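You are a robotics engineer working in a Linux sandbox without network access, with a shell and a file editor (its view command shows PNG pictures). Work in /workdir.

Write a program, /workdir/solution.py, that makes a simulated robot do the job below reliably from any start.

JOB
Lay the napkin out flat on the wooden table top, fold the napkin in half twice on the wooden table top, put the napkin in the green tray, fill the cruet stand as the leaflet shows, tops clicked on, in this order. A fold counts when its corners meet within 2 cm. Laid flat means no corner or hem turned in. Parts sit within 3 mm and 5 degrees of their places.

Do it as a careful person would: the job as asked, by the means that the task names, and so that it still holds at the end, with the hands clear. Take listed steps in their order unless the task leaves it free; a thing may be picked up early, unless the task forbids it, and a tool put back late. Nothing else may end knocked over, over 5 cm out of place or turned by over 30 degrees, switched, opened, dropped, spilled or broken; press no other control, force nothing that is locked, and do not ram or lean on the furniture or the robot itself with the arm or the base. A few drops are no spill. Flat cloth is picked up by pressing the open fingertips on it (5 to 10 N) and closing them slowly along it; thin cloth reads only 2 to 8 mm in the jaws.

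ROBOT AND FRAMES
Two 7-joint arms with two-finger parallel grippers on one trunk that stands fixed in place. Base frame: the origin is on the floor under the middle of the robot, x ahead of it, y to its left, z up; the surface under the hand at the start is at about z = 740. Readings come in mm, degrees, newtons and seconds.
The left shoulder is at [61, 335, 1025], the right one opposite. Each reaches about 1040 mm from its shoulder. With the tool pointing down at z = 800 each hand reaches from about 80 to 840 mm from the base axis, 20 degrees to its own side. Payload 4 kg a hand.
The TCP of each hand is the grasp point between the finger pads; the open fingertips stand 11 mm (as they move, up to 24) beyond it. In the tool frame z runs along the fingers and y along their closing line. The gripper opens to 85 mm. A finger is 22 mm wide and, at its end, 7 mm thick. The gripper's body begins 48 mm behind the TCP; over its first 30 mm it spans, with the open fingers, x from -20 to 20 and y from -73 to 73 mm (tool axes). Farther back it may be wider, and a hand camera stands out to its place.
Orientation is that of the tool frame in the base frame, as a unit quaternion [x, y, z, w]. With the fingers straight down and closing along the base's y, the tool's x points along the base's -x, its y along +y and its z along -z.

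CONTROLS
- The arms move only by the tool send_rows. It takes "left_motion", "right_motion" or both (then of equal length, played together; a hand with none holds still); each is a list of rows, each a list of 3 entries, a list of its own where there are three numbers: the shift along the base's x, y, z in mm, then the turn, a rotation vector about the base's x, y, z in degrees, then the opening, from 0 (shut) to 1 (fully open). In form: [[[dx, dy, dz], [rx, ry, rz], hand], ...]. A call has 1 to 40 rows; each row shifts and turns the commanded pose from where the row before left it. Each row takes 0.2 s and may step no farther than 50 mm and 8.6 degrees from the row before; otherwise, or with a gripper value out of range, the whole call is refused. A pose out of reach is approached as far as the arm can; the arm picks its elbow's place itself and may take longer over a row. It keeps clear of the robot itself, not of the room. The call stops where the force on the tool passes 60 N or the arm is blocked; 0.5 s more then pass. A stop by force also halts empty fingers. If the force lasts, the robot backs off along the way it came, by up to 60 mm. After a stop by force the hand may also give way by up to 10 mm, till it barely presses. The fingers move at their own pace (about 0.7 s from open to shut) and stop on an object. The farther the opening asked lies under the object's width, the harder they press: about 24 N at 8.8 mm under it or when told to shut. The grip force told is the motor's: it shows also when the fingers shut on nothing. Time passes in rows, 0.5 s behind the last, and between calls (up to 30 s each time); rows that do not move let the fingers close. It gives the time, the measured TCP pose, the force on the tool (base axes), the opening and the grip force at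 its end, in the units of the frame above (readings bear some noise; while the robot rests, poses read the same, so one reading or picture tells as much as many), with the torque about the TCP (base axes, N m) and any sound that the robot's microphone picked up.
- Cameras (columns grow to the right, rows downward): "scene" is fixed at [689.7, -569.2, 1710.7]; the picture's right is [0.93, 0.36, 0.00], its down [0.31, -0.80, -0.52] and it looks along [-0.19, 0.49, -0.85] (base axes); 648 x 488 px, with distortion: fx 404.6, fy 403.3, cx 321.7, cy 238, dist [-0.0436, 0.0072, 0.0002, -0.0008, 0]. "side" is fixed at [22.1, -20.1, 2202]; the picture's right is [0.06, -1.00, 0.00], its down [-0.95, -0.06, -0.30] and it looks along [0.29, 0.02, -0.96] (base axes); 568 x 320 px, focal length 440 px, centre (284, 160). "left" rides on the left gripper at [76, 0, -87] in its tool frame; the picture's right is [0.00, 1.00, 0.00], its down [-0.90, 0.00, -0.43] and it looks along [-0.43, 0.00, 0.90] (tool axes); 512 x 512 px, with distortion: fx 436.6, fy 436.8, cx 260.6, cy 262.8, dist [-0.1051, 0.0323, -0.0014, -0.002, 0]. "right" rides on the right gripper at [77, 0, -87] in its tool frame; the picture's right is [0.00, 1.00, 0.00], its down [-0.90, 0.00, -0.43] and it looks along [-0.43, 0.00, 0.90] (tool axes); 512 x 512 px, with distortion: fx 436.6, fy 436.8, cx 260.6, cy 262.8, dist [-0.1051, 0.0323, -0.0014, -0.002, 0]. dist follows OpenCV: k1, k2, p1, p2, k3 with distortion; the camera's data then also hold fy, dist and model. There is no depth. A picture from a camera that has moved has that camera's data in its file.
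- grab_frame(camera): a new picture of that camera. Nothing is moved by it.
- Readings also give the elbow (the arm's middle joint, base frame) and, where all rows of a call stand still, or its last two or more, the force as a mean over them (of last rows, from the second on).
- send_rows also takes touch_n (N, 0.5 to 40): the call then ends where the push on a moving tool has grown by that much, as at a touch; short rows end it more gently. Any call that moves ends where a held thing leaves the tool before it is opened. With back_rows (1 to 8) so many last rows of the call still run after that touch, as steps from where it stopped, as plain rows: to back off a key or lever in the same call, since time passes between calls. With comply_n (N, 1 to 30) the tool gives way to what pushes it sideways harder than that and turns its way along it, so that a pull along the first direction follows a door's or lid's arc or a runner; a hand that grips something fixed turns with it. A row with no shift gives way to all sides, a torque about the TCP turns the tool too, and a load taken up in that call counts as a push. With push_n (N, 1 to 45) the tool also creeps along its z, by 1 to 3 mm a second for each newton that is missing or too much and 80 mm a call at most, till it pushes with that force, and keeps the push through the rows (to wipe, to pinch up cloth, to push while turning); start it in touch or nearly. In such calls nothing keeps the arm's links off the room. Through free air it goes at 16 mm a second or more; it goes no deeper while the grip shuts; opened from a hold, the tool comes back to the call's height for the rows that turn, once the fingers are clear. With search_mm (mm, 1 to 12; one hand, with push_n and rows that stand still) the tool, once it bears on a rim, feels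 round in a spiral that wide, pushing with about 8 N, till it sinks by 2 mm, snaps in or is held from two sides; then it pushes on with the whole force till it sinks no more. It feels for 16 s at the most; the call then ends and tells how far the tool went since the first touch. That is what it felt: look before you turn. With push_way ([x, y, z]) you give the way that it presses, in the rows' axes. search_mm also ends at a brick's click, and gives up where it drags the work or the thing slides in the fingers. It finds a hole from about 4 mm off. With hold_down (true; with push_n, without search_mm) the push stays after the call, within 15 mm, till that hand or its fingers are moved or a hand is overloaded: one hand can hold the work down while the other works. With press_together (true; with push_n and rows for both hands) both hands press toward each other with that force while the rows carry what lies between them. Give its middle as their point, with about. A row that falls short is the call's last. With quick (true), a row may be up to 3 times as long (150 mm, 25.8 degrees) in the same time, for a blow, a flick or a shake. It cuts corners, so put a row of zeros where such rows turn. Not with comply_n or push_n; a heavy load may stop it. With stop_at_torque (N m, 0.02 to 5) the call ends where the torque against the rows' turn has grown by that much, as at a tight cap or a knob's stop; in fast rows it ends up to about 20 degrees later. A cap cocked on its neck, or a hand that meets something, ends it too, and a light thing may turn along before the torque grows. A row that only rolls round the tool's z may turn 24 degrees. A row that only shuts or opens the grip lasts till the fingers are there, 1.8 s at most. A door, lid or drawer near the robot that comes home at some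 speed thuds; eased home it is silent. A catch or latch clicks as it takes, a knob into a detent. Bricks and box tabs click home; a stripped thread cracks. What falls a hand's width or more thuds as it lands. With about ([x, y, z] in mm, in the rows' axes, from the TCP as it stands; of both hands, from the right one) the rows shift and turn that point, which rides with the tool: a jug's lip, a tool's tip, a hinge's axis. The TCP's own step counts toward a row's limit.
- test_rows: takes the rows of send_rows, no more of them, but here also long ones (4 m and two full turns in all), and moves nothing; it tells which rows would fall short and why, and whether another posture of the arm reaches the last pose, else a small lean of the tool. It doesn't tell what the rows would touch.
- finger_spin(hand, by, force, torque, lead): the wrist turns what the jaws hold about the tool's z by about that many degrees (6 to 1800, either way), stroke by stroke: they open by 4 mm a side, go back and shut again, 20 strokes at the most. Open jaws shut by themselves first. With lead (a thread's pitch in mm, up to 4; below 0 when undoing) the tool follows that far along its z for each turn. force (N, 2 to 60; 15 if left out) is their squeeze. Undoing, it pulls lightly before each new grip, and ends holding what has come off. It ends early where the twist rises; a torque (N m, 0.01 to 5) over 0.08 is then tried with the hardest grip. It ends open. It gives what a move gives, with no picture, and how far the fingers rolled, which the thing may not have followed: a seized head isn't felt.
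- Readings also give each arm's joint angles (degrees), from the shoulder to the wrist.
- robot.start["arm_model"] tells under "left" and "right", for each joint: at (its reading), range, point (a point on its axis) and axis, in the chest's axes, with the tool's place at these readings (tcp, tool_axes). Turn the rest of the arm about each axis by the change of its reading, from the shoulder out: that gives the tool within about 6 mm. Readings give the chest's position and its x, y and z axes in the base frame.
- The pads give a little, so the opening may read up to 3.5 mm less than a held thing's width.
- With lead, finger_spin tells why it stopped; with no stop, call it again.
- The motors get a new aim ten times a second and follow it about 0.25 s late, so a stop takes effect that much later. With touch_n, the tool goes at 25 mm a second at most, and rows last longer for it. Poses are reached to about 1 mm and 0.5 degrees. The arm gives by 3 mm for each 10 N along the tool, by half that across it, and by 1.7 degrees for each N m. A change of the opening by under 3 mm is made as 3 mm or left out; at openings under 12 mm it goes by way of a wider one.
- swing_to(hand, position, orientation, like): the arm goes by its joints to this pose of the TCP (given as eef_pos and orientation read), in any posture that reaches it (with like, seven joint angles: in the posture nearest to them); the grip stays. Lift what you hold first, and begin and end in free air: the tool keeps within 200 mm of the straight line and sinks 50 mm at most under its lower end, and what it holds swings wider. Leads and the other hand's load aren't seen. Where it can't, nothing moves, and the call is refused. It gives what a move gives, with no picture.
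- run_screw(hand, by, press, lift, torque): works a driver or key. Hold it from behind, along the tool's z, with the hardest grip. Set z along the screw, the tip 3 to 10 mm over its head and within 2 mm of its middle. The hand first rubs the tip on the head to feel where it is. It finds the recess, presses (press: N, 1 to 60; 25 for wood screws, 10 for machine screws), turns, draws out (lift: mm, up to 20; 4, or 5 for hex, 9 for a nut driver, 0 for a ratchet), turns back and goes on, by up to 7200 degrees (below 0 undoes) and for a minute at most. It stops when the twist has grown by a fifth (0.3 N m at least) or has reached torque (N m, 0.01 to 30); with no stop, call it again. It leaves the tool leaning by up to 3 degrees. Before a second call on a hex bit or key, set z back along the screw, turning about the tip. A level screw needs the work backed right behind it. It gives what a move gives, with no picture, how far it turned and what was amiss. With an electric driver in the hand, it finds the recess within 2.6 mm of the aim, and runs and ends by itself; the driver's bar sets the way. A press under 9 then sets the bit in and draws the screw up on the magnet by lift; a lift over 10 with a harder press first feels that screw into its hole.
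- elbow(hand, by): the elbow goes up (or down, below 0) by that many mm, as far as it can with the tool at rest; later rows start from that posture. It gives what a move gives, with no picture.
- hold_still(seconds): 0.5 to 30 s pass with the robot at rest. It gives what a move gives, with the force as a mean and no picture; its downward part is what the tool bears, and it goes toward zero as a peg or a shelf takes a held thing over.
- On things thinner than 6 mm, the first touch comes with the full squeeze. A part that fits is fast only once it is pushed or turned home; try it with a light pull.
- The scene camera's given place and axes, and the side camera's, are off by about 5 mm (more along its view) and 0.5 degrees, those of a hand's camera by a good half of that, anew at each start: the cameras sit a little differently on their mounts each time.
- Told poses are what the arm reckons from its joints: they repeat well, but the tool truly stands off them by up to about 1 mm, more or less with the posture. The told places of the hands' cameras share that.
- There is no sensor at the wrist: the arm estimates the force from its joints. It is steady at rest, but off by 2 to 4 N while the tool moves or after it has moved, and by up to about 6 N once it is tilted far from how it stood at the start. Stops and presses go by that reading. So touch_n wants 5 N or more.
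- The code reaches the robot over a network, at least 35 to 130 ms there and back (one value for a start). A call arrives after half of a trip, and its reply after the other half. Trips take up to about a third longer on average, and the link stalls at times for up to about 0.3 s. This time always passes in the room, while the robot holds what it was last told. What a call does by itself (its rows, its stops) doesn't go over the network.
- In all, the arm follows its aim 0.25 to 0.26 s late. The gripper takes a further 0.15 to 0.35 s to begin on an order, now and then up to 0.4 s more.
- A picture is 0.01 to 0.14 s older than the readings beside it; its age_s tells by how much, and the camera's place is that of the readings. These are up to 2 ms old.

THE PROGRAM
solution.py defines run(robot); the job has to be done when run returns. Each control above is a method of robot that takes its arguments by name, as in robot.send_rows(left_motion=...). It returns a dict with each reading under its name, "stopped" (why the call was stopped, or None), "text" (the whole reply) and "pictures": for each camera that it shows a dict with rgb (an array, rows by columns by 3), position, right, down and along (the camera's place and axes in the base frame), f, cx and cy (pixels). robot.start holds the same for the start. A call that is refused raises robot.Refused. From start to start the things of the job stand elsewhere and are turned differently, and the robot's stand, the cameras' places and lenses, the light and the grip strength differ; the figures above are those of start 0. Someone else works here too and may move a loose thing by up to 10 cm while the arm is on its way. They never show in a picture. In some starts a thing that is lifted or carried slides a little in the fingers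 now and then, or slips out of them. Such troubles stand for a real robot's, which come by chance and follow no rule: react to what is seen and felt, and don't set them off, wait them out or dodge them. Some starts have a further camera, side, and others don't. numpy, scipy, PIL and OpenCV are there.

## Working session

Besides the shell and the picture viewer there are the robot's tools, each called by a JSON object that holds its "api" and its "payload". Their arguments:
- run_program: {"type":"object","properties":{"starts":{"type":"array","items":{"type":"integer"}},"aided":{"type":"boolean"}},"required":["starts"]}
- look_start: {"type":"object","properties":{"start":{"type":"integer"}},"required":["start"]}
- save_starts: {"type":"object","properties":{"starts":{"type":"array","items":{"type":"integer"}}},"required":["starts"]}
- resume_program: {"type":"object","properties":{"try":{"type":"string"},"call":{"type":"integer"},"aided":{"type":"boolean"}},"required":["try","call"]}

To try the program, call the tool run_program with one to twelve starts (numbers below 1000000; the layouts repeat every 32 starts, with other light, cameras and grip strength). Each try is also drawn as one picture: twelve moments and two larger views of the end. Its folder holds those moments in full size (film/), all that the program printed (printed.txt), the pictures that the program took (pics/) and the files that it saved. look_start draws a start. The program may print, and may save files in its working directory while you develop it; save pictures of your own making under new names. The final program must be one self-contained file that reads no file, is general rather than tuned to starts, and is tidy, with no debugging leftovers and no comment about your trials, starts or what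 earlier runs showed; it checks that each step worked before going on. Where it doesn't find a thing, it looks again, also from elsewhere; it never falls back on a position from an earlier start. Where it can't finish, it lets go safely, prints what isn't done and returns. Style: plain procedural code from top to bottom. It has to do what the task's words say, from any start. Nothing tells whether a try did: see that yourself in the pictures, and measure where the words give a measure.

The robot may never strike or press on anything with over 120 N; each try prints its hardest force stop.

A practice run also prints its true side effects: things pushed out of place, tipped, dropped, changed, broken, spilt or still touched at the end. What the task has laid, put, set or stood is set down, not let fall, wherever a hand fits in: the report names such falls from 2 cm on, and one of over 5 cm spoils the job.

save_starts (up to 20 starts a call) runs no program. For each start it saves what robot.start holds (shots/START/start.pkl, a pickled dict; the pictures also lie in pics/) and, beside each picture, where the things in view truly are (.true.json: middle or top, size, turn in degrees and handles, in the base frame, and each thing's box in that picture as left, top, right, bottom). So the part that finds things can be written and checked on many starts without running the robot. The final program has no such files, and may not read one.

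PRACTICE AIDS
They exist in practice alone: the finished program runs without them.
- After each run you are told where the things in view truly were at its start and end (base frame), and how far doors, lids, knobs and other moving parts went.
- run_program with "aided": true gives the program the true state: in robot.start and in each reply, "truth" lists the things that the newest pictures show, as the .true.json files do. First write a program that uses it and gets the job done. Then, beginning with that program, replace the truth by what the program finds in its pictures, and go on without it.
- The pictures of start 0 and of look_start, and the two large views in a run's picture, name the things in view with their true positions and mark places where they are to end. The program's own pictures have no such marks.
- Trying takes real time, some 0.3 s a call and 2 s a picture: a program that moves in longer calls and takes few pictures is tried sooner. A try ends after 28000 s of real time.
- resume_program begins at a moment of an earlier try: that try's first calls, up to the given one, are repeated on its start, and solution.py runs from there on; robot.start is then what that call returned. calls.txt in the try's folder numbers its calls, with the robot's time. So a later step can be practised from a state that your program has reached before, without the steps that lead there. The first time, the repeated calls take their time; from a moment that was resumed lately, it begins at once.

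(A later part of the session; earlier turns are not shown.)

View /workdir/view/m.png

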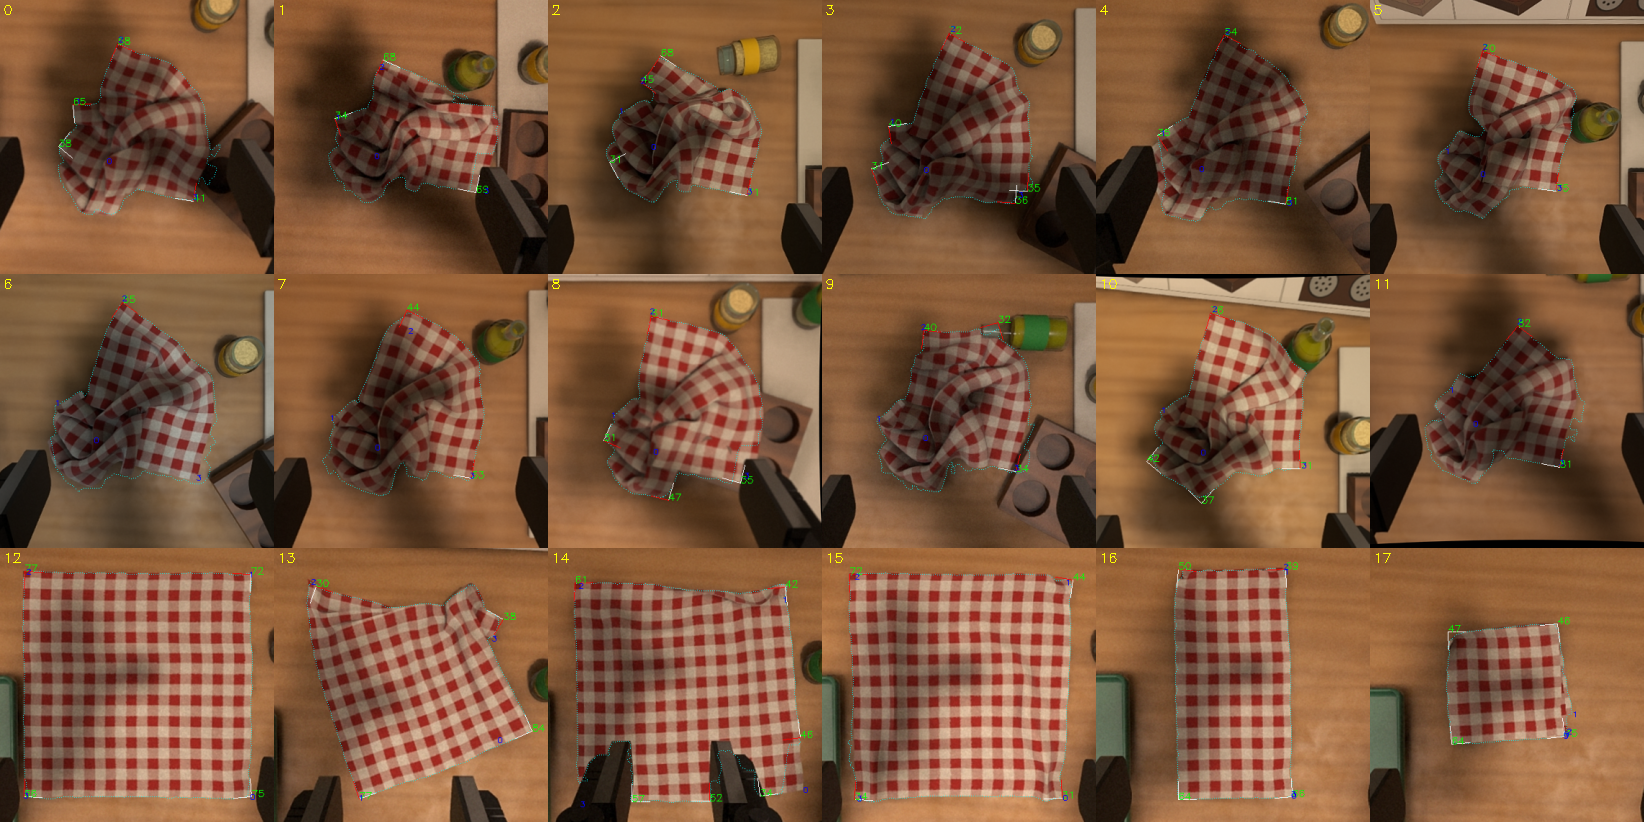

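```bash
cd /workdir; cat dev/p0_core.py dev/p1_look.py
```

```text
import cv2
import numpy as np
from scipy import ndimage, optimize
from scipy.spatial.transform import Rotation

# All lengths are in mm and all angles in degrees, in the base frame.
HANDS = ("left", "right")
SHOULDER = {"left": np.array([61.0, 335.0, 1025.0]), "right": np.array([61.0, -335.0, 1025.0])}
UP = np.array([0.0, 0.0, 1.0])
FULL_OPENING = 85.0
CAMERA_IN_TOOL = np.array([76.5, 0.0, -87.0])
CAMERA_PITCH = 25.4
UPPER_ARM, FOREARM, TOOL_LENGTH = 420.8, 314.3, 310.0
ARM_REACH = (258.0, 716.0)

# What the program knows: the robot, its last reply, the grips asked for and all that was seen.
state = {}


class Unfinished(Exception):
    """A step of the job could not be done."""


class Lost(Exception):
    """The hand missed a thing, or no longer has it."""


# ---------------------------------------------------------------- geometry

def unit(vector):
    vector = np.asarray(vector, float)
    return vector / max(np.linalg.norm(vector), 1e-9)


def heading(vector):
    return np.degrees(np.arctan2(vector[1], vector[0]))


def direction(angle):
    return np.array([np.cos(np.radians(angle)), np.sin(np.radians(angle))])


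def wrap(angle, period=360.0):
    return (angle + period / 2) % period - period / 2


def at_height(xy, z):
    return np.array([xy[0], xy[1], z], float)


def distance(a, b):
    return float(np.linalg.norm(np.asarray(a)[:2] - np.asarray(b)[:2]))


def turn(rotation_vector):
    return Rotation.from_rotvec(rotation_vector, degrees=True).as_matrix()


def turn_between(first, second):
    return Rotation.from_matrix(second @ first.T).as_rotvec(degrees=True)


def tool_axes(yaw, lean=(0.0, 0.0)):
    """Fingers down with the camera on the side `yaw`, then tipped so that they point along `lean`."""
    return turn([lean[1], -lean[0], 0.0]) @ turn([0.0, 0.0, yaw]) @ np.diag([1.0, -1.0, -1.0])


def yaw_and_lean(axes):
    lean = unit(axes[:2, 2]) * np.degrees(np.arccos(np.clip(-axes[2, 2], -1, 1)))
    return heading(turn([-lean[1], lean[0], 0.0]) @ axes[:, 0]), lean


def bearing(hand, point):
    """The yaw at which the wrist is in the middle of its range."""
    return heading(np.asarray(point)[:2] - SHOULDER[hand][:2])


def arm_shape(hand, point, axes):
    """The wrist's distance from the shoulder, and how far the upper arm leans out with the elbow at its highest."""
    wrist = point - TOOL_LENGTH * axes[:, 2] - SHOULDER[hand]
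    reach = np.linalg.norm(wrist)
    spread = np.arccos(min((UPPER_ARM ** 2 + reach ** 2 - FOREARM ** 2) / (2 * UPPER_ARM * reach), 1.0))
    return reach, np.degrees(np.arccos(wrist[2] / reach) - spread)


def wrist_in_range(hand, point, axes, slack=0.0):
    """The upper arm has to stay leaning out: upright, it lets the shoulder wind round to its end stop."""
    reach, leaning = arm_shape(hand, point, axes)
    return ARM_REACH[0] - slack < reach < ARM_REACH[1] + slack and leaning > 10 - slack / 2


def comfortable(hand, point, axes):
    """Whether a pose lies well within the arm's range."""
    return wrist_in_range(hand, point, axes) and abs(wrap(yaw_and_lean(axes)[0] - bearing(hand, point))) <= 135


def eased(hand, point, axes):
    """The pose with the fingers leaning as much farther out or in as the arm's reach asks."""
    outward = direction(bearing(hand, point))
    for angle in sorted(range(-45, 60, 3), key=abs):
        leaning = turn([outward[1] * angle, -outward[0] * angle, 0.0]) @ axes
        if wrist_in_range(hand, point, leaning):
            return point, leaning
    return point, axes


# ---------------------------------------------------------------- motion

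def reading(hand, name):
    return np.array(state["reply"][f"{hand}_{name}"], float)


def position(hand):
    return reading(hand, "eef_pos")


def orientation(hand):
    return Rotation.from_quat(reading(hand, "orientation")).as_matrix()


def opening(hand):
    return float(reading(hand, "opening"))


def wound_yaw(hand):
    """The hand's yaw, with the full turn that its last joint stands in."""
    model = state["robot"].start["arm_model"][hand]
    sense = -np.sign(np.dot(model["axis"][6], model["tool_axes"][2]))
    rough = sense * reading(hand, "joint angles")[6] + bearing(hand, position(hand))
    return rough + wrap(yaw_and_lean(orientation(hand))[0] - rough)


def posture(hand, point, axes):
    """A pose as six numbers that can be blended without passing the wrist's end stop."""
    yaw, lean = yaw_and_lean(axes)
    return np.r_[point, bearing(hand, point) + wrap(yaw - bearing(hand, point)), lean]


def route(stops, speed=45.0, origin=None):
    """Poses along straight lines through stops {hand: (point, axes)}, from an origin or from where the hands are."""
    here = {hand: posture(hand, *origin[hand]) if origin else
            np.r_[position(hand), wound_yaw(hand), yaw_and_lean(orientation(hand))[1]] for hand in stops[0]}
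    paths = {hand: [] for hand in here}
    turn_rate = min(8.0, speed / 3 + 1)
    for stop in stops:
        steps = {hand: posture(hand, *pose) - here[hand] for hand, pose in stop.items()}
        count = int(max(max(np.linalg.norm(step[:3]) / speed, np.linalg.norm(step[3:]) / turn_rate)
                        for step in steps.values())) + 1
        for hand, step in steps.items():
            values = here[hand] + np.outer(np.arange(1, count + 1) / count, step)
            paths[hand] += [(value[:3], tool_axes(value[3], value[4:])) for value in values]
            here[hand] = values[-1]
    return paths


def path_to(goals, speed=45.0):
    return route([goals], speed)


def rows_along(paths):
    motions = {}
    for hand, path in paths.items():
        poses = [(position(hand), orientation(hand))] + list(path)
        motions[f"{hand}_motion"] = [
            [(b[0] - a[0]).tolist(), turn_between(a[1], b[1]).tolist(), state["grip"][hand] / FULL_OPENING]
            for a, b in zip(poses, poses[1:])]
    return motions


def send(motions, **options):
    """Plays rows of any number; returns why they were stopped, or None."""
    for first in range(0, len(next(iter(motions.values()))), 40):
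        part = {name: rows[first:first + 40] for name, rows in motions.items()}
        state["reply"] = state["robot"].send_rows(**part, **options)
        state["clicks"] += any(line.startswith("heard") and "snap" in line for line in state["reply"]["text"].splitlines())
        if state["reply"]["stopped"]:
            break
    return state["reply"]["stopped"]


def follow(paths, **options):
    return send(rows_along(paths), **options)


def move(hand, point, axes=None, speed=45.0, **options):
    axes = orientation(hand) if axes is None else axes
    return follow(path_to({hand: (np.asarray(point, float), axes)}, speed), **options)


def shift(hands, step, speed=45.0, **options):
    return follow(path_to({hand: (position(hand) + step, orientation(hand)) for hand in hands}, speed), **options)


def stands_at(hand, point, axes):
    return np.linalg.norm(position(hand) - point) < 4 and np.linalg.norm(turn_between(orientation(hand), axes)) < 3


def raise_elbow(hand, droop=45.0):
    """Brings the elbow back up where it has sunk to one side."""
    highest = SHOULDER[hand][2] + UPPER_ARM * np.cos(np.radians(arm_shape(hand, position(hand), orientation(hand))[1]))
    if highest - reading(hand, "elbow")[2] > droop:
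        state["reply"] = state["robot"].elbow(hand=hand, by=float(highest - reading(hand, "elbow")[2]))


def in_reach(paths):
    sparse = {hand: path[::-(len(path) // 40 + 1)][::-1] for hand, path in paths.items()}
    motions = rows_along(sparse)
    return "fall short" not in state["robot"].test_rows(**motions)["text"]


def set_grip(hands, widths, **options):
    """Takes the fingers through the given openings while the hands stand still."""
    still = [0.0, 0.0, 0.0]
    rows = [[still, still, float(width) / FULL_OPENING] for width in widths]
    state["grip"].update({hand: float(widths[-1]) for hand in hands})
    return send({f"{hand}_motion": rows for hand in hands}, **options)


def fingertip_reach(width):
    """How far the fingertips stand beyond the TCP at an opening."""
    return float(np.interp(width, [0, 20, 35, 50, 65, 75, 85], [24.4, 24.2, 23.3, 21.5, 18.5, 15.4, 11.0]))


# ---------------------------------------------------------------- cameras

def project(picture, points):
    """Pixel places of points."""
    offset = np.asarray(points, float) - picture["position"]
    depth = np.maximum(offset @ picture["along"], 1.0)
    x = np.clip(offset @ picture["right"] / depth, -1.2, 1.2)
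    y = np.clip(offset @ picture["down"] / depth, -1.2, 1.2)
    k1, k2, p1, p2, k3 = picture.get("dist", np.zeros(5))
    r = x * x + y * y
    scale = 1 + r * (k1 + r * (k2 + r * k3))
    return np.stack([picture["cx"] + picture["f"] * (x * scale + 2 * p1 * x * y + p2 * (r + 2 * x * x)),
                     picture["cy"] + picture.get("fy", picture["f"]) * (y * scale + p1 * (r + 2 * y * y) + 2 * p2 * x * y)], -1)


def sight_lines(picture, pixels):
    """Unit vectors from the camera through pixels."""
    matrix = np.array([[picture["f"], 0, picture["cx"]], [0, picture.get("fy", picture["f"]), picture["cy"]], [0, 0, 1]])
    flat = cv2.undistortPoints(np.asarray(pixels, float).reshape(-1, 1, 2), matrix,
                               np.asarray(picture.get("dist", np.zeros(5)), float)).reshape(-1, 2)
    lines = np.outer(flat[:, 0], picture["right"]) + np.outer(flat[:, 1], picture["down"]) + picture["along"]
    return lines / np.linalg.norm(lines, axis=1, keepdims=True)


def on_level(picture, pixels, z):
    """Where the sight lines through pixels meet the level z."""
    lines = sight_lines(picture, pixels)
    return picture["position"] + lines * ((z - picture["position"][2]) / lines[:, 2:])


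def looking_down(camera_point, yaw=0.0, lean=(0.0, 0.0)):
    """The hand's pose that puts its camera at a point, looking down but for `lean`."""
    axes = turn([lean[1], -lean[0], 0.0]) @ tool_axes(yaw, direction(yaw) * CAMERA_PITCH)
    return camera_point - axes @ CAMERA_IN_TOOL, axes


# ---------------------------------------------------------------- pictures

# Tints are the logs of red over green and of green over blue; colours are ranges of tint, less the wood's.
WOOD_TINT = np.array([0.38, 0.47])
COLOURS = {"oil cruet": ((-9, -0.5), (0.0, 9)), "vinegar cruet": ((-0.15, 9), (-9, -0.6)),
           "cheese shaker": ((-0.25, 0.3), (0.6, 9)), "chili shaker": ((0.55, 9), (-0.5, 0.3)),
           "grey": ((-0.55, -0.12), (-0.6, -0.15)), "tray": ((-9, -0.38), (-0.55, -0.05)),
           "stand": ((-0.17, 0.15), (-0.45, -0.13)), "red": ((0.22, 9), (-0.7, -0.05)), "cloth": ((-0.42, 9), (-0.8, -0.13))}


def blurred(layer, sigma):
    return cv2.GaussianBlur(layer, (0, 0), sigma)


def disc(size):
    return cv2.getStructuringElement(cv2.MORPH_ELLIPSE, (int(size) | 1, int(size) | 1))


def edge_field(logs):
    """Edges as vectors at twice their angle, of a length that levels off at one."""
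    across, down = (cv2.Sobel(logs, cv2.CV_32F, *order, scale=1 / 8) for order in ((1, 0), (0, 1)))
    field = np.dstack([(down ** 2 - across ** 2).mean(2), (-2 * across * down).mean(2)])
    length = np.linalg.norm(field, axis=2, keepdims=True) + 1e-9
    return field / np.sqrt(length) / (np.sqrt(length) + 0.05)


def finger_mask(picture, point, axes, width):
    mask = np.zeros(picture["rgb"].shape[:2], np.uint8)
    for side in (1, -1):
        corners = [(x, side * (width / 2 + y), fingertip_reach(width) - back)
                   for half, ys, back in ((13, (-2, 10), -2), (14, (-2, 22), 36), (20, (-8, 40), 60))
                   for x in (half, -half) for y in ys]
        outline = cv2.convexHull(project(picture, point + np.array(corners) @ axes.T).astype(np.int32))
        cv2.fillConvexPoly(mask, outline, 1)
    return mask > 0


def prepared(picture, hand, point, axes, width):
    """Adds to a picture its colours as told from the table's wood, its edges and its dark spots."""
    picture = {key: np.array(value, float) if isinstance(value, list) else value for key, value in picture.items()}
    logs = np.log(blurred(picture["rgb"].astype(np.float32), 0.8) + 6)
    tint = logs[..., :2] - logs[..., 1:]
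    picture.update(light=logs.mean(2), edges=edge_field(logs))
    if hand not in state["cameras"]:
        wood = np.linalg.norm(tint - WOOD_TINT, axis=2) < 0.3
        state["cameras"][hand] = {"wood": np.median(tint[wood], axis=0), "shift": mount_shift(picture, point, axes, width)}
    picture["position"] = picture["position"] + axes @ state["cameras"][hand]["shift"]
    picture["tint"] = tint - state["cameras"][hand]["wood"]
    picture["clear"] = (~finger_mask(picture, point, axes, width)).astype(np.float32)
    return picture


def look(hand):
    picture = state["robot"].grab_frame(camera=hand)["pictures"][hand]
    return prepared(picture, hand, position(hand), orientation(hand), opening(hand))


def sample(layer, pixels):
    """A layer's values at pixel places; zero outside the picture."""
    flat = pixels.reshape(-1, 2).astype(np.float32)
    rows = np.resize(flat, (len(flat) // 1024 + 1, 1024, 2))
    values = cv2.remap(layer, rows, None, cv2.INTER_LINEAR)
    return values.reshape(-1, *layer.shape[2:])[:len(flat)].reshape(*pixels.shape[:-1], *layer.shape[2:])


def edge_match(picture, points, tangents, sigma):
    """How well the picture has edges that run along the tangents at the points."""
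    pixels = project(picture, points)
    run = project(picture, points + tangents) - pixels
    angle = 2 * np.arctan2(run[..., 1], run[..., 0])
    field = sample(softened(picture, "edges", sigma), pixels)
    return field[..., 0] * np.cos(angle) + field[..., 1] * np.sin(angle)


def step_up(values, level, width):
    return np.clip((values - level) / width + 0.5, 0, 1)


def cue(picture, name):
    """How much each pixel shows a colour, a small hole or something black, from 0 to 1."""
    light = picture["light"]
    per_mm = picture["f"] / (picture["position"][2] - TABLE)
    if name == "checks":
        return cv2.morphologyEx(cue(picture, "red"), cv2.MORPH_CLOSE, np.ones((int(26 * per_mm) | 1,) * 2))
    if name == "redness":
        return step_up(picture["tint"][..., 0], 0.1, 0.8)
    if name == "hole":
        xx, yy, xy = (cv2.Sobel(blurred(light, per_mm), cv2.CV_32F, *order, scale=0.25) for order in ((2, 0), (0, 2), (1, 1)))
        return step_up(((xx + yy) / 2 - np.hypot((xx - yy) / 2, xy)) * (per_mm ** 2 + 1), 0.08, 0.12)
    if name == "black":
        around = cv2.morphologyEx(light, cv2.MORPH_CLOSE, np.ones((int(45 * per_mm) | 1,) * 2))
        return step_up(around - light, 0.6, 1.0) * step_up(-np.abs(picture["tint"][..., 0] + 0.3), -0.2, 0.15)
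    bounds = [step_up(picture["tint"][..., index], low, 0.14) * step_up(-picture["tint"][..., index], -high, 0.14)
              for index, (low, high) in enumerate(COLOURS[name])]
    return bounds[0] * bounds[1]


def softened(picture, name, sigma):
    if (name, sigma) not in picture:
        layer = picture[name] if name in picture else cue(picture, name)
        picture[name, sigma] = blurred(layer, sigma)
    return picture[name, sigma]


def best_fit(score, guesses, spread):
    """The values, from the guesses on, that score best, and their score. The pictures sharpen as it goes."""
    random, values, spread = np.random.default_rng(0), np.array(guesses, float), np.array(spread, float)
    for sigma in (2.0, 2.0, 2.0, 1.0, 1.0, 1.0, 1.0, 1.0, 1.0):
        marks = score(values, sigma)
        best = values[np.argsort(-marks)[:12]]
        values = np.vstack([best, np.repeat(best, 14, axis=0) + random.normal(size=(14 * len(best), len(spread))) * spread])
        spread = spread * 0.66
    return best[0], float(marks.max())


def mount_shift(picture, point, axes, width):
    """How far the camera sits from its told place, in the tool frame, judged by where it sees the fingertips."""
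    tip, half = fingertip_reach(width), width / 2
    marks = [((x, half, tip), (0, -0.7, 0.7)) for x in np.linspace(-9, 6, 8)]
    marks += [((-11, half, tip - back), (-0.7, -0.7, 0)) for back in np.linspace(4, 24, 8)]
    marks += [((8, half + y, tip), (0.7, 0, 0.7)) for y in np.linspace(2, 5, 8)]
    points, outward = np.concatenate([marks, np.array(marks) * [1, -1, 1]]).transpose(1, 0, 2)

    def score(shifts, sigma):
        inside, outside = (sample(softened(picture, "light", sigma),
                                  project(picture, point + (points + side * sigma * outward - shifts[:, None]) @ axes.T))
                           for side in (-0.4, 0.4))
        return np.tanh(np.exp(outside - inside) / 3 - 1 / 3).mean(1)

    return best_fit(score, np.mgrid[-8:9:2, -8:9:2, -8:9:4].reshape(3, -1).T, [1.5, 1.5, 2.0])[0]
```

```bash
cd /workdir; cat dev/p2_room.py dev/p4_survey.py dev/p6_cloth.py
```

```text
# ---------------------------------------------------------------- keeping clear

TABLE = 740.0
TABLE_SIZE, TABLE_MIDDLE = np.array([800.0, 1280.0]), np.array([160.0, 140.0])
BOARD = np.array([340.0, 230.0, 8.0])
STAND = np.array([132.0, 132.0, 26.0])
TRAY = np.array([220.0, 220.0, 22.0])
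LEAFLET_WIDTH, LEAFLET_HEIGHT, LEAFLET_DEPTH, LEAFLET_LEAN = 420.0, 265.0, 193.0, 34.0
WELL_SPACING, WELL_RADIUS = 68.0, 23.25
OUT_OF_REACH = "out of reach"

# Each kind of part as cylinders (radius, from, to) along its axis, and where the fingertips take it.
SHAPES = {"cruet": [(22.5, 0, 72), (16.0, 72, 84), (9.3, 84, 108)], "shaker": [(22.5, 0, 72)],
          "pourer": [(13.0, 0, 16), (4.5, 16, 26), (2.4, 26, 40)], "top": [(22.5, 0, 16)]}
MIDDLE = {"cruet": 44.0, "shaker": 36.0, "pourer": 7.0, "top": 16.0}
KINDS = {"oil cruet": "cruet", "vinegar cruet": "cruet", "cheese shaker": "shaker", "chili shaker": "shaker",
         "first pourer": "pourer", "second pourer": "pourer", "first top": "top", "second top": "top"}


def radius_of(name):
    return SHAPES[KINDS[name]][0][0]


def height_of(name):
    return SHAPES[KINDS[name]][-1][2]


def middle_of(name):
    return state[name]["foot"] + state[name]["axis"] * MIDDLE[KINDS[name]]


def local(thing, points):
    """Points in the level frame of a thing with a foot and a yaw."""
    return (np.asarray(points, float) - thing["foot"]) @ turn([0.0, 0.0, thing["yaw"]])


def box_distance(offsets, half_sizes):
    excess = np.abs(offsets) - half_sizes
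    return np.linalg.norm(np.maximum(excess, 0), axis=-1) + np.minimum(excess.max(-1), 0)


def board_distance(xy):
    """How far points lie outside the serving board; below zero on it."""
    points = np.concatenate([xy, np.zeros_like(xy[..., :1])], -1)
    return box_distance(local(state["board"], points)[..., :2], BOARD[:2] / 2)


def floor_at(xy):
    return TABLE + BOARD[2] * (board_distance(np.asarray(xy, float)[..., :2]) < 0)


def room_at(points, ignore=()):
    """The distance from each point to the nearest thing on the table, or to the walls at its far and right edges."""
    leaflet = local(state["leaflet"], points)
    face = leaflet @ [-np.cos(np.radians(LEAFLET_LEAN)), 0.0, np.sin(np.radians(LEAFLET_LEAN))]
    block = box_distance(leaflet - [LEAFLET_DEPTH / 2, 0, 0], [LEAFLET_DEPTH / 2, LEAFLET_WIDTH / 2, LEAFLET_HEIGHT])
    from_middle = (points[..., :2] - state["board"]["foot"][:2] - TABLE_MIDDLE) * [1, -1]
    room = np.minimum(np.maximum(face, block), (TABLE_SIZE / 2 - from_middle).min(-1))
    for name, size in (("tray", TRAY), ("stand", STAND)):
        if name in state and name not in ignore:
            room = np.minimum(room, box_distance(local(state[name], points), size * [0.5, 0.5, 1.0]))
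    for name, kind in KINDS.items():
        if name in state and name not in ignore:
            offsets = points - state[name]["foot"]
            along = offsets @ state[name]["axis"]
            across = np.linalg.norm(offsets - along[..., None] * state[name]["axis"], axis=-1)
            for radius, low, high in SHAPES[kind]:
                inside = np.stack([across, along - (low + high) / 2], -1)
                room = np.minimum(room, box_distance(inside, [radius, (high - low) / 2]))
    return room


def hand_balls(width):
    """Balls (x, y, z, radius) in the tool frame that cover the hand at an opening."""
    tip, half = fingertip_reach(width), width / 2
    finger = [(6, 3.5, 5, 5), (6, 3.5, 17, 5), (6, 5, 29, 6), (7, 12, 45, 11), (7, 18, 62, 13)]
    balls = [(a * x, b * (half + y), tip - back, radius) for x, y, back, radius in finger for a in (1, -1) for b in (1, -1)]
    balls += [(0, y, -68, 21) for y in (-40, 0, 40)]
    balls += [(0, 0, z, 45) for z in (-115, -150, -190, -230, -270, -310)]
    return np.array(balls + [(80, 0, -100, 32), (45, 0, -195, 45)], float)


def hand_room(poses, width, ignore=(), load=None):
    """The least room that the hand, and balls that it carries, have at any of the poses."""
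    balls = hand_balls(width) if load is None else np.vstack([hand_balls(width), load])
    points = np.array([point + balls[:, :3] @ axes.T for point, axes in poses])
    over_table = np.where(balls[:, 3] > 25, points[..., 2] - TABLE - BOARD[2], np.inf)
    return float((np.minimum(room_at(points, ignore), over_table) - balls[:, 3]).min())


def floor_room(point, axes, width):
    """How far the hand stays above the table and the board."""
    balls = hand_balls(width)
    centres = point + balls[:, :3] @ axes.T
    floor = TABLE + BOARD[2] * (board_distance(centres[:, :2]) < balls[:, 3] + 1)
    return float((centres[:, 2] - balls[:, 3] - floor).min())


def way_to(hand, point, axes, ignore=(), load=None):
    """Stops that lead up, across and down to a pose, no higher than it takes to clear everything."""
    start, start_axes = position(hand), orientation(hand)
    farther, nearer = (start, point) if start[0] > point[0] else (point, start)
    ways = []
    for level in np.arange(min(start[2], point[2]), 1150.0, 15.0):
        first = eased(hand, at_height(start, max(level, start[2])), start_axes)
        last = eased(hand, at_height(point, max(level, point[2])), axes)
        corner = eased(hand, np.array([nearer[0], farther[1], max(first[0][2], last[0][2])]), axes if farther is point else start_axes)
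        for stops in ([last], [corner, last]):
            crossing = route([{hand: pose} for pose in stops], 25.0, {hand: first})[hand]
            room = hand_room([first] + crossing, state["grip"][hand], ignore, load)
            if not all(wrist_in_range(hand, *pose, slack=10) for pose in crossing):
                room = min(room, 10) - 5
            ways.append((room, ([first] if level > start[2] else []) + stops + ([(point, axes)] if level > point[2] else [])))
            if room > 14:
                return ways[-1][1]
    return max(ways, key=lambda way: way[0])[1]


def travel(hand, point, axes, speed=45.0, ignore=(), load=None):
    """Takes a hand to a pose over the things in its way. Returns why it is not there, or None."""
    raise_elbow(hand)
    paths = route([{hand: pose} for pose in way_to(hand, point, axes, ignore, load)], speed)
    if not in_reach(paths):
        return OUT_OF_REACH
    return follow(paths) or (None if stands_at(hand, point, axes) else OUT_OF_REACH)


def withdraw(hand, height, speed=20.0):
    """Lifts an empty hand."""
    goal = eased(hand, position(hand) + UP * height, orientation(hand))
    if move(hand, *goal, speed=speed):
        move(hand, *goal, speed=speed)


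def outside_work_area(xy):
    """How far points lie to the right of the strip between the board and the tray, where the napkin is folded."""
    return BOARD[1] / 2 - local(state["board"], np.c_[xy, np.zeros(len(xy))])[:, 1]


def free_spots(near, radius, ignore=(), clear_of_work=None):
    """Level places with room for a thing and for the hand that takes it again, the nearest to a point first."""
    board = state["board"]["foot"]
    grid = np.stack(np.meshgrid(board[0] + np.arange(-200, 300, 8.0), board[1] + np.arange(-460, 460, 8.0)), -1).reshape(-1, 2)
    table = box_distance(grid - board[:2] - TABLE_MIDDLE, TABLE_SIZE / 2) < -radius - 25
    reach = np.linalg.norm(grid - SHOULDER["right"][:2], axis=1)
    level = (board_distance(grid) > radius + 4) | (board_distance(grid) < -min(radius, 50) - 4)
    grid = grid[level & table & (reach > 280 + radius) & (reach < 630 - radius)]
    if clear_of_work is not None:
        grid = grid[outside_work_area(grid) > clear_of_work]
    points = np.c_[grid, floor_at(grid)]
    crowding = np.maximum(max(radius + 25, 68) - room_at(points + 10 * UP, ignore), 0)
    return points[np.argsort(np.linalg.norm(grid - near[:2], axis=1) + crowding ** 2 / 3)]


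# ---------------------------------------------------------------- keeping track of things

# The least score at which a thing counts as seen.
SURE = {"cruet": 0.4, "shaker": 0.42, "top": 0.62, "pourer": 0.5, "stand": 0.16}
# Places over the table, from the board's middle, from which the right camera looks for things.
VIEWPOINTS = [(40, -220), (40, 120), (-90, -60), (190, -120), (-90, -330), (20, 330), (190, -380)]
REST = {"left": np.array([480.0, 400.0, 1050.0]), "right": np.array([480.0, -430.0, 1050.0])}


def rest(hand):
    state["grip"][hand] = FULL_OPENING
    travel(hand, REST[hand], tool_axes(0.0))
    if reading(hand, "joint angles")[1] < 0 and position(hand)[2] > 1000:
        pose = {"position": REST[hand].tolist(), "orientation": Rotation.from_matrix(tool_axes(0.0)).as_quat().tolist()}
        state["reply"] = state["robot"].swing_to(hand=hand, **pose, like=[0, 20, 0, 80, 0, 80, 0])


def view_from(hand, xy, away=490.0, yaw=None):
    """A picture of a place on the table, from as nearly straight above as the arm allows."""
    state["grip"][hand] = FULL_OPENING
    outward = direction(bearing(hand, xy))
    for tilt in sorted(range(-45, 46, 5), key=abs):
        camera = at_height(xy + outward * away * np.sin(np.radians(tilt)), TABLE + away * np.cos(np.radians(tilt)))
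        pose = looking_down(camera, heading(outward) if yaw is None else yaw, -outward * tilt)
        if comfortable(hand, *pose) and hand_room([pose], FULL_OPENING) > 20 and not travel(hand, *pose):
            break
    return look(hand)


def look_closely(point, yaw, ignore=(), load=None):
    """A picture of a point from the nearest that has room, with the camera on the side `yaw` if it can be."""
    poses = []
    for swing in sorted(range(-180, 180, 30), key=abs):
        for away in (170, 230):
            axes = tool_axes(yaw + swing)
            for _ in range(3):
                axes = eased("right", point - axes @ [-40, 0, away], axes)[1]
            pose = point - axes @ [-40, 0, away], axes
            if comfortable("right", *pose):
                poses.append((min(hand_room([pose], state["grip"]["right"], ignore, load), 20), pose))
    for _, pose in sorted(poses, key=lambda entry: -entry[0])[:6]:
        stopped = travel("right", *pose, ignore=ignore, load=load)
        if stopped != OUT_OF_REACH:
            if stopped and load is not None:
                raise Lost
            return look("right")
    raise Unfinished("a thing lies out of the right hand's reach")


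def sightings(pictures, name):
    """The places where the pictures show a loose part of this name's kind, the surest first."""
    places = [middle_of(name)[:2]] if name in state else []
    places += [place for picture in pictures for place in likely_places(picture, name)]
    avoid = [(state["stand"]["foot"], STAND[0] / 2)] if "stand" in state else []
    found = []
    for part in find_part(pictures, name, places, avoid):
        part["middle"] = part["foot"] + part["axis"] * MIDDLE[KINDS[name]]
        if part["score"] > SURE[KINDS[name]] and all(distance(part["middle"], other["middle"]) > 16 for other in found):
            found.append(part)
    return found


def twin_of(name):
    return next((other for other in KINDS if other != name and KINDS[other] == KINDS[name] and name.split()[1] == other.split()[1]
                 and KINDS[name] in ("top", "pourer")), None)


def note_parts(pictures):
    """Notes where the pictures show the parts that are still loose."""
    loose = [name for name in KINDS if name not in state["placed"]]
    for name in loose:
        twins = [other for other in loose if other in (name, twin_of(name))]
        if name == twins[0]:
            found = sightings(pictures, name)
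            for other in twins:
                state.pop(other, None)
            state.update(zip(twins, found))


def note_stand(stand):
    """Keeps the count of the wells as the stand is seen anew."""
    if "stand" in state:
        stand["yaw"] = state["stand"]["yaw"] + wrap(stand["yaw"] - state["stand"]["yaw"], 90)
    state["stand"] = stand
    for name in state["placed"]:
        state[name] = {"foot": seat_of(name), "axis": UP}


def survey(wanted=(), pictures=()):
    """Looks over the table, and on from other places as long as a wanted thing is missing."""
    pictures = list(pictures)
    for count, offset in enumerate(VIEWPOINTS, 1):
        pictures.append(view_from("right", state["board"]["foot"][:2] + offset))
        if count >= 2:
            stand = search_stand(pictures)
            if stand["score"] > SURE["stand"]:
                note_stand(stand)
            note_parts(pictures)
            if all(name in state for name in wanted):
                return pictures
    raise Unfinished("not found: " + ", ".join(name for name in wanted if name not in state))


def first_look():
    """Finds the board, the tray and the leaflet from high above, then all the loose things."""
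    follow(path_to({"left": (np.array([450.0, 200.0, 1200.0]), tool_axes(bearing("left", [450, 200]))),
                    "right": (np.array([450.0, -450.0, 1200.0]), tool_axes(bearing("right", [450, -450])))}))
    for hand in HANDS:
        raise_elbow(hand)
    pictures = []
    for x, left, right in ((570, 130, -500), (600, 230, -380), (570, 40, -600)):
        follow(path_to({"left": looking_down(np.array([x, left, 1400.0])), "right": looking_down(np.array([x, right, 1400.0]))}))
        pictures += [look(hand) for hand in HANDS]
        state["board"] = find_patch(pictures, "grey", BOARD, TABLE + BOARD[2], np.array([500, -375]), 200, (-4, 0, 4))
        near = state["board"]["foot"][:2] + [-80, 610]
        state["tray"] = find_patch(pictures, "tray", TRAY, TABLE + TRAY[2] - 2, near, 150, range(-30, 31, 5))
        state["leaflet"] = find_leaflet(pictures)
        if all(state[name]["score"] > 0.45 for name in ("board", "tray", "leaflet")):
            break
    else:
        raise Unfinished("the board, the tray or the leaflet was not found")
    rest("left")
    return survey(["stand"], pictures)


def locate(name, yaw):
    """Fixes the place of a loose part from close by; searches for it if it is no longer where it was."""
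    state["grip"]["right"] = FULL_OPENING
    for _ in range(5):
        if name not in state:
            survey([name])
        expected, twin = middle_of(name), twin_of(name)
        found = sightings([look_closely(expected, yaw)], name)
        if twin in state and len(found) == 1 and distance(found[0]["middle"], middle_of(twin)) < 12 < distance(found[0]["middle"], expected):
            found = []
        if not found:
            del state[name]
            continue
        found.sort(key=lambda part: distance(part["middle"], expected))
        state[name] = found[0]
        if len(found) > 1 and twin and twin not in state["placed"]:
            state[twin] = found[1]
        if distance(found[0]["middle"], expected) < 35:
            return
    raise Unfinished(f"the {name} was not found")


def locate_stand(yaw, ignore=(), load=None):
    """Fixes the stand's place from close by; with a load in the hand it only notes a clear change."""
    for _ in range(4):
        expected = state["stand"]
        pictures = [look_closely(expected["foot"] + UP * (STAND[2] + 40 * bool(state["placed"])), yaw, ignore, load)]
        stand = find_stand(pictures, grid_about(expected["foot"], 8, 4, expected["yaw"] + np.arange(-4, 5, 4)))
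        wider = find_stand(pictures, grid_about(expected["foot"], 112, 7, range(0, 90, 9))) if stand["score"] < 0.22 else stand
        if wider["score"] > max(stand["score"] + 0.05, SURE["stand"]):
            note_stand(wider)
        elif stand["score"] > SURE["stand"] or load is not None:
            if load is None:
                note_stand(stand)
            return
        else:
            survey()
            yaw += 60
    raise Unfinished("the stand was not found")


# ---------------------------------------------------------------- seeing the napkin

# The napkin's side, its stripes and the narrower stripe along each hem.
NAPKIN, STRIPE, HEM_STRIPE = 312.0, 14.65, 9.5


def napkin_shape(pictures, middle, z=TABLE + 1):
    """The napkin as seen from straight above: its outline, anticlockwise, and its cells of one mm. None if not in view."""
    red, places = plan_view(pictures, "red", middle, 360, z, 1)
    free = on_table(places)
    red = (free & (red > 0.5)).astype(np.uint8)
    checks = cv2.morphologyEx(red, cv2.MORPH_CLOSE, disc(31))
    rim = cv2.dilate(red, disc(31)) & (plan_view(pictures, "cloth", middle, 360, z, 1)[0] > 0.5) & (board_distance(places[..., :2]) > 1)
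    count, labels, sizes, _ = cv2.connectedComponentsWithStats(cv2.morphologyEx(checks | rim, cv2.MORPH_OPEN, disc(5)))
    if count < 2 or sizes[1:, cv2.CC_STAT_AREA].max() < 5000:
        return None
    mask = ndimage.binary_fill_holes(labels == 1 + np.argmax(sizes[1:, cv2.CC_STAT_AREA]))
    border = max(cv2.findContours(mask.astype(np.uint8), cv2.RETR_EXTERNAL, cv2.CHAIN_APPROX_NONE)[0], key=len)[:, 0]
    line = ndimage.gaussian_filter1d(places[border[:, 1], border[:, 0], :2], 1.5, axis=0, mode="wrap")
    if cv2.contourArea(line.astype(np.float32), oriented=True) < 0:
        line = line[::-1]
    return {"outline": line, "cells": places[mask][:, :2], "depth": ndimage.distance_transform_edt(mask)[mask]}


def corner_match(picture, values, sigma):
    """How well corners (x, y, heading of the first hem) match, for each colouring of the stripes at their two hems."""
    steps = np.arange(2.0, 39.0, 3.0)
    patch = np.stack(np.meshgrid(steps, steps, indexing="ij"), -1).reshape(-1, 2)
    stripes = np.floor((patch - HEM_STRIPE) / STRIPE)
    patterns = np.array([np.array([0.0, 0.4, 1.0])[((stripes + 1 + reds) % 2).sum(1).astype(int)]
                         for reds in ((0, 0), (0, 1), (1, 0), (1, 1))])
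    hems = [np.vstack([np.c_[steps, 0 * steps + side], np.c_[0 * steps + side, steps]]) for side in (2.0, -2.0)]
    frames = turn(np.outer(values[:, 2], -UP))[:, :2]
    redness, inside, outside = (
        sample(softened(picture, name, sigma / 2), project(picture, np.c_[values[:, :2], 0 * values[:, 0] + TABLE + 2][:, None] + points @ frames))
        for name, points in (("redness", patch), ("cloth", hems[0]), ("cloth", hems[1])))
    redness, patterns = (layer - layer.mean(1, keepdims=True) for layer in (redness, patterns))
    likeness = redness @ patterns.T / np.outer(np.linalg.norm(redness, axis=1) + 0.1, np.linalg.norm(patterns, axis=1))
    return likeness * np.maximum((inside - outside).mean(1, keepdims=True), 0)


def true_corners(picture, shape):
    """The corners of the outline that have the stripes of the napkin's own corners, the surest first."""
    line = shape["outline"]
    ahead, behind = (np.roll(line, step, axis=0) - line for step in (-22, 22))
    angle = (heading(behind.T) - heading(ahead.T)) % 360
    corners = []
    for index in np.nonzero((angle == ndimage.minimum_filter1d(angle, 31, mode="wrap")) & (angle < 135))[0]:
        yaw = heading(ahead[index]) + angle[index] / 2 - 45
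        guesses = grid_about(line[index], 6, 3, yaw + np.arange(-20, 21, 5))
        values, score = best_fit(lambda values, sigma: corner_match(picture, values, sigma).max(1), guesses, [1.5, 1.5, 3])
        second_is_red, first_is_red = divmod(int(corner_match(picture, values[None], 1.0).argmax()), 2)
        corners.append({"point": values[:2], "hems": direction(values[2] + np.array([0, 90])).T,
                        "red": (first_is_red, second_is_red), "score": score})
    return sorted(corners, key=lambda corner: -corner["score"])


def as_rectangle(shape):
    """Corners, anticlockwise, where straight lines through the four sides of the outline meet, and the outline's worst stray."""
    line = shape["outline"]
    corners = cv2.boxPoints(cv2.minAreaRect(line.astype(np.float32))).astype(float)
    corners = corners[np.argsort(wrap(heading((corners - corners.mean(0)).T) + 180))]
    for _ in range(3):
        sides = []
        for first, second in zip(corners, np.roll(corners, -1, axis=0)):
            along = unit(second - first)
            share, off = (line - first) @ along / distance(first, second), (line - first) @ [-along[1], along[0]]
            near = line[(share > 0.08) & (share < 0.92) & (np.abs(off) < 40)]
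            vx, vy, x, y = cv2.fitLine(np.vstack([near, first, second]).astype(np.float32), cv2.DIST_HUBER, 2, 0.01, 0.01)[:, 0]
            sides.append([vy, -vx, vy * x - vx * y])
        corners = np.array([np.linalg.lstsq(pair[:, :2], pair[:, 2], rcond=None)[0]
                            for pair in np.stack([np.roll(sides, 1, axis=0), sides], 1)])
    stray = max(abs(cv2.pointPolygonTest(corners.astype(np.float32), point.tolist(), True)) for point in line[::3])
    gaps = np.linalg.norm(line[:, None] - corners, axis=2).min(0)
    return corners, max(stray, gaps.max() - 3)
```

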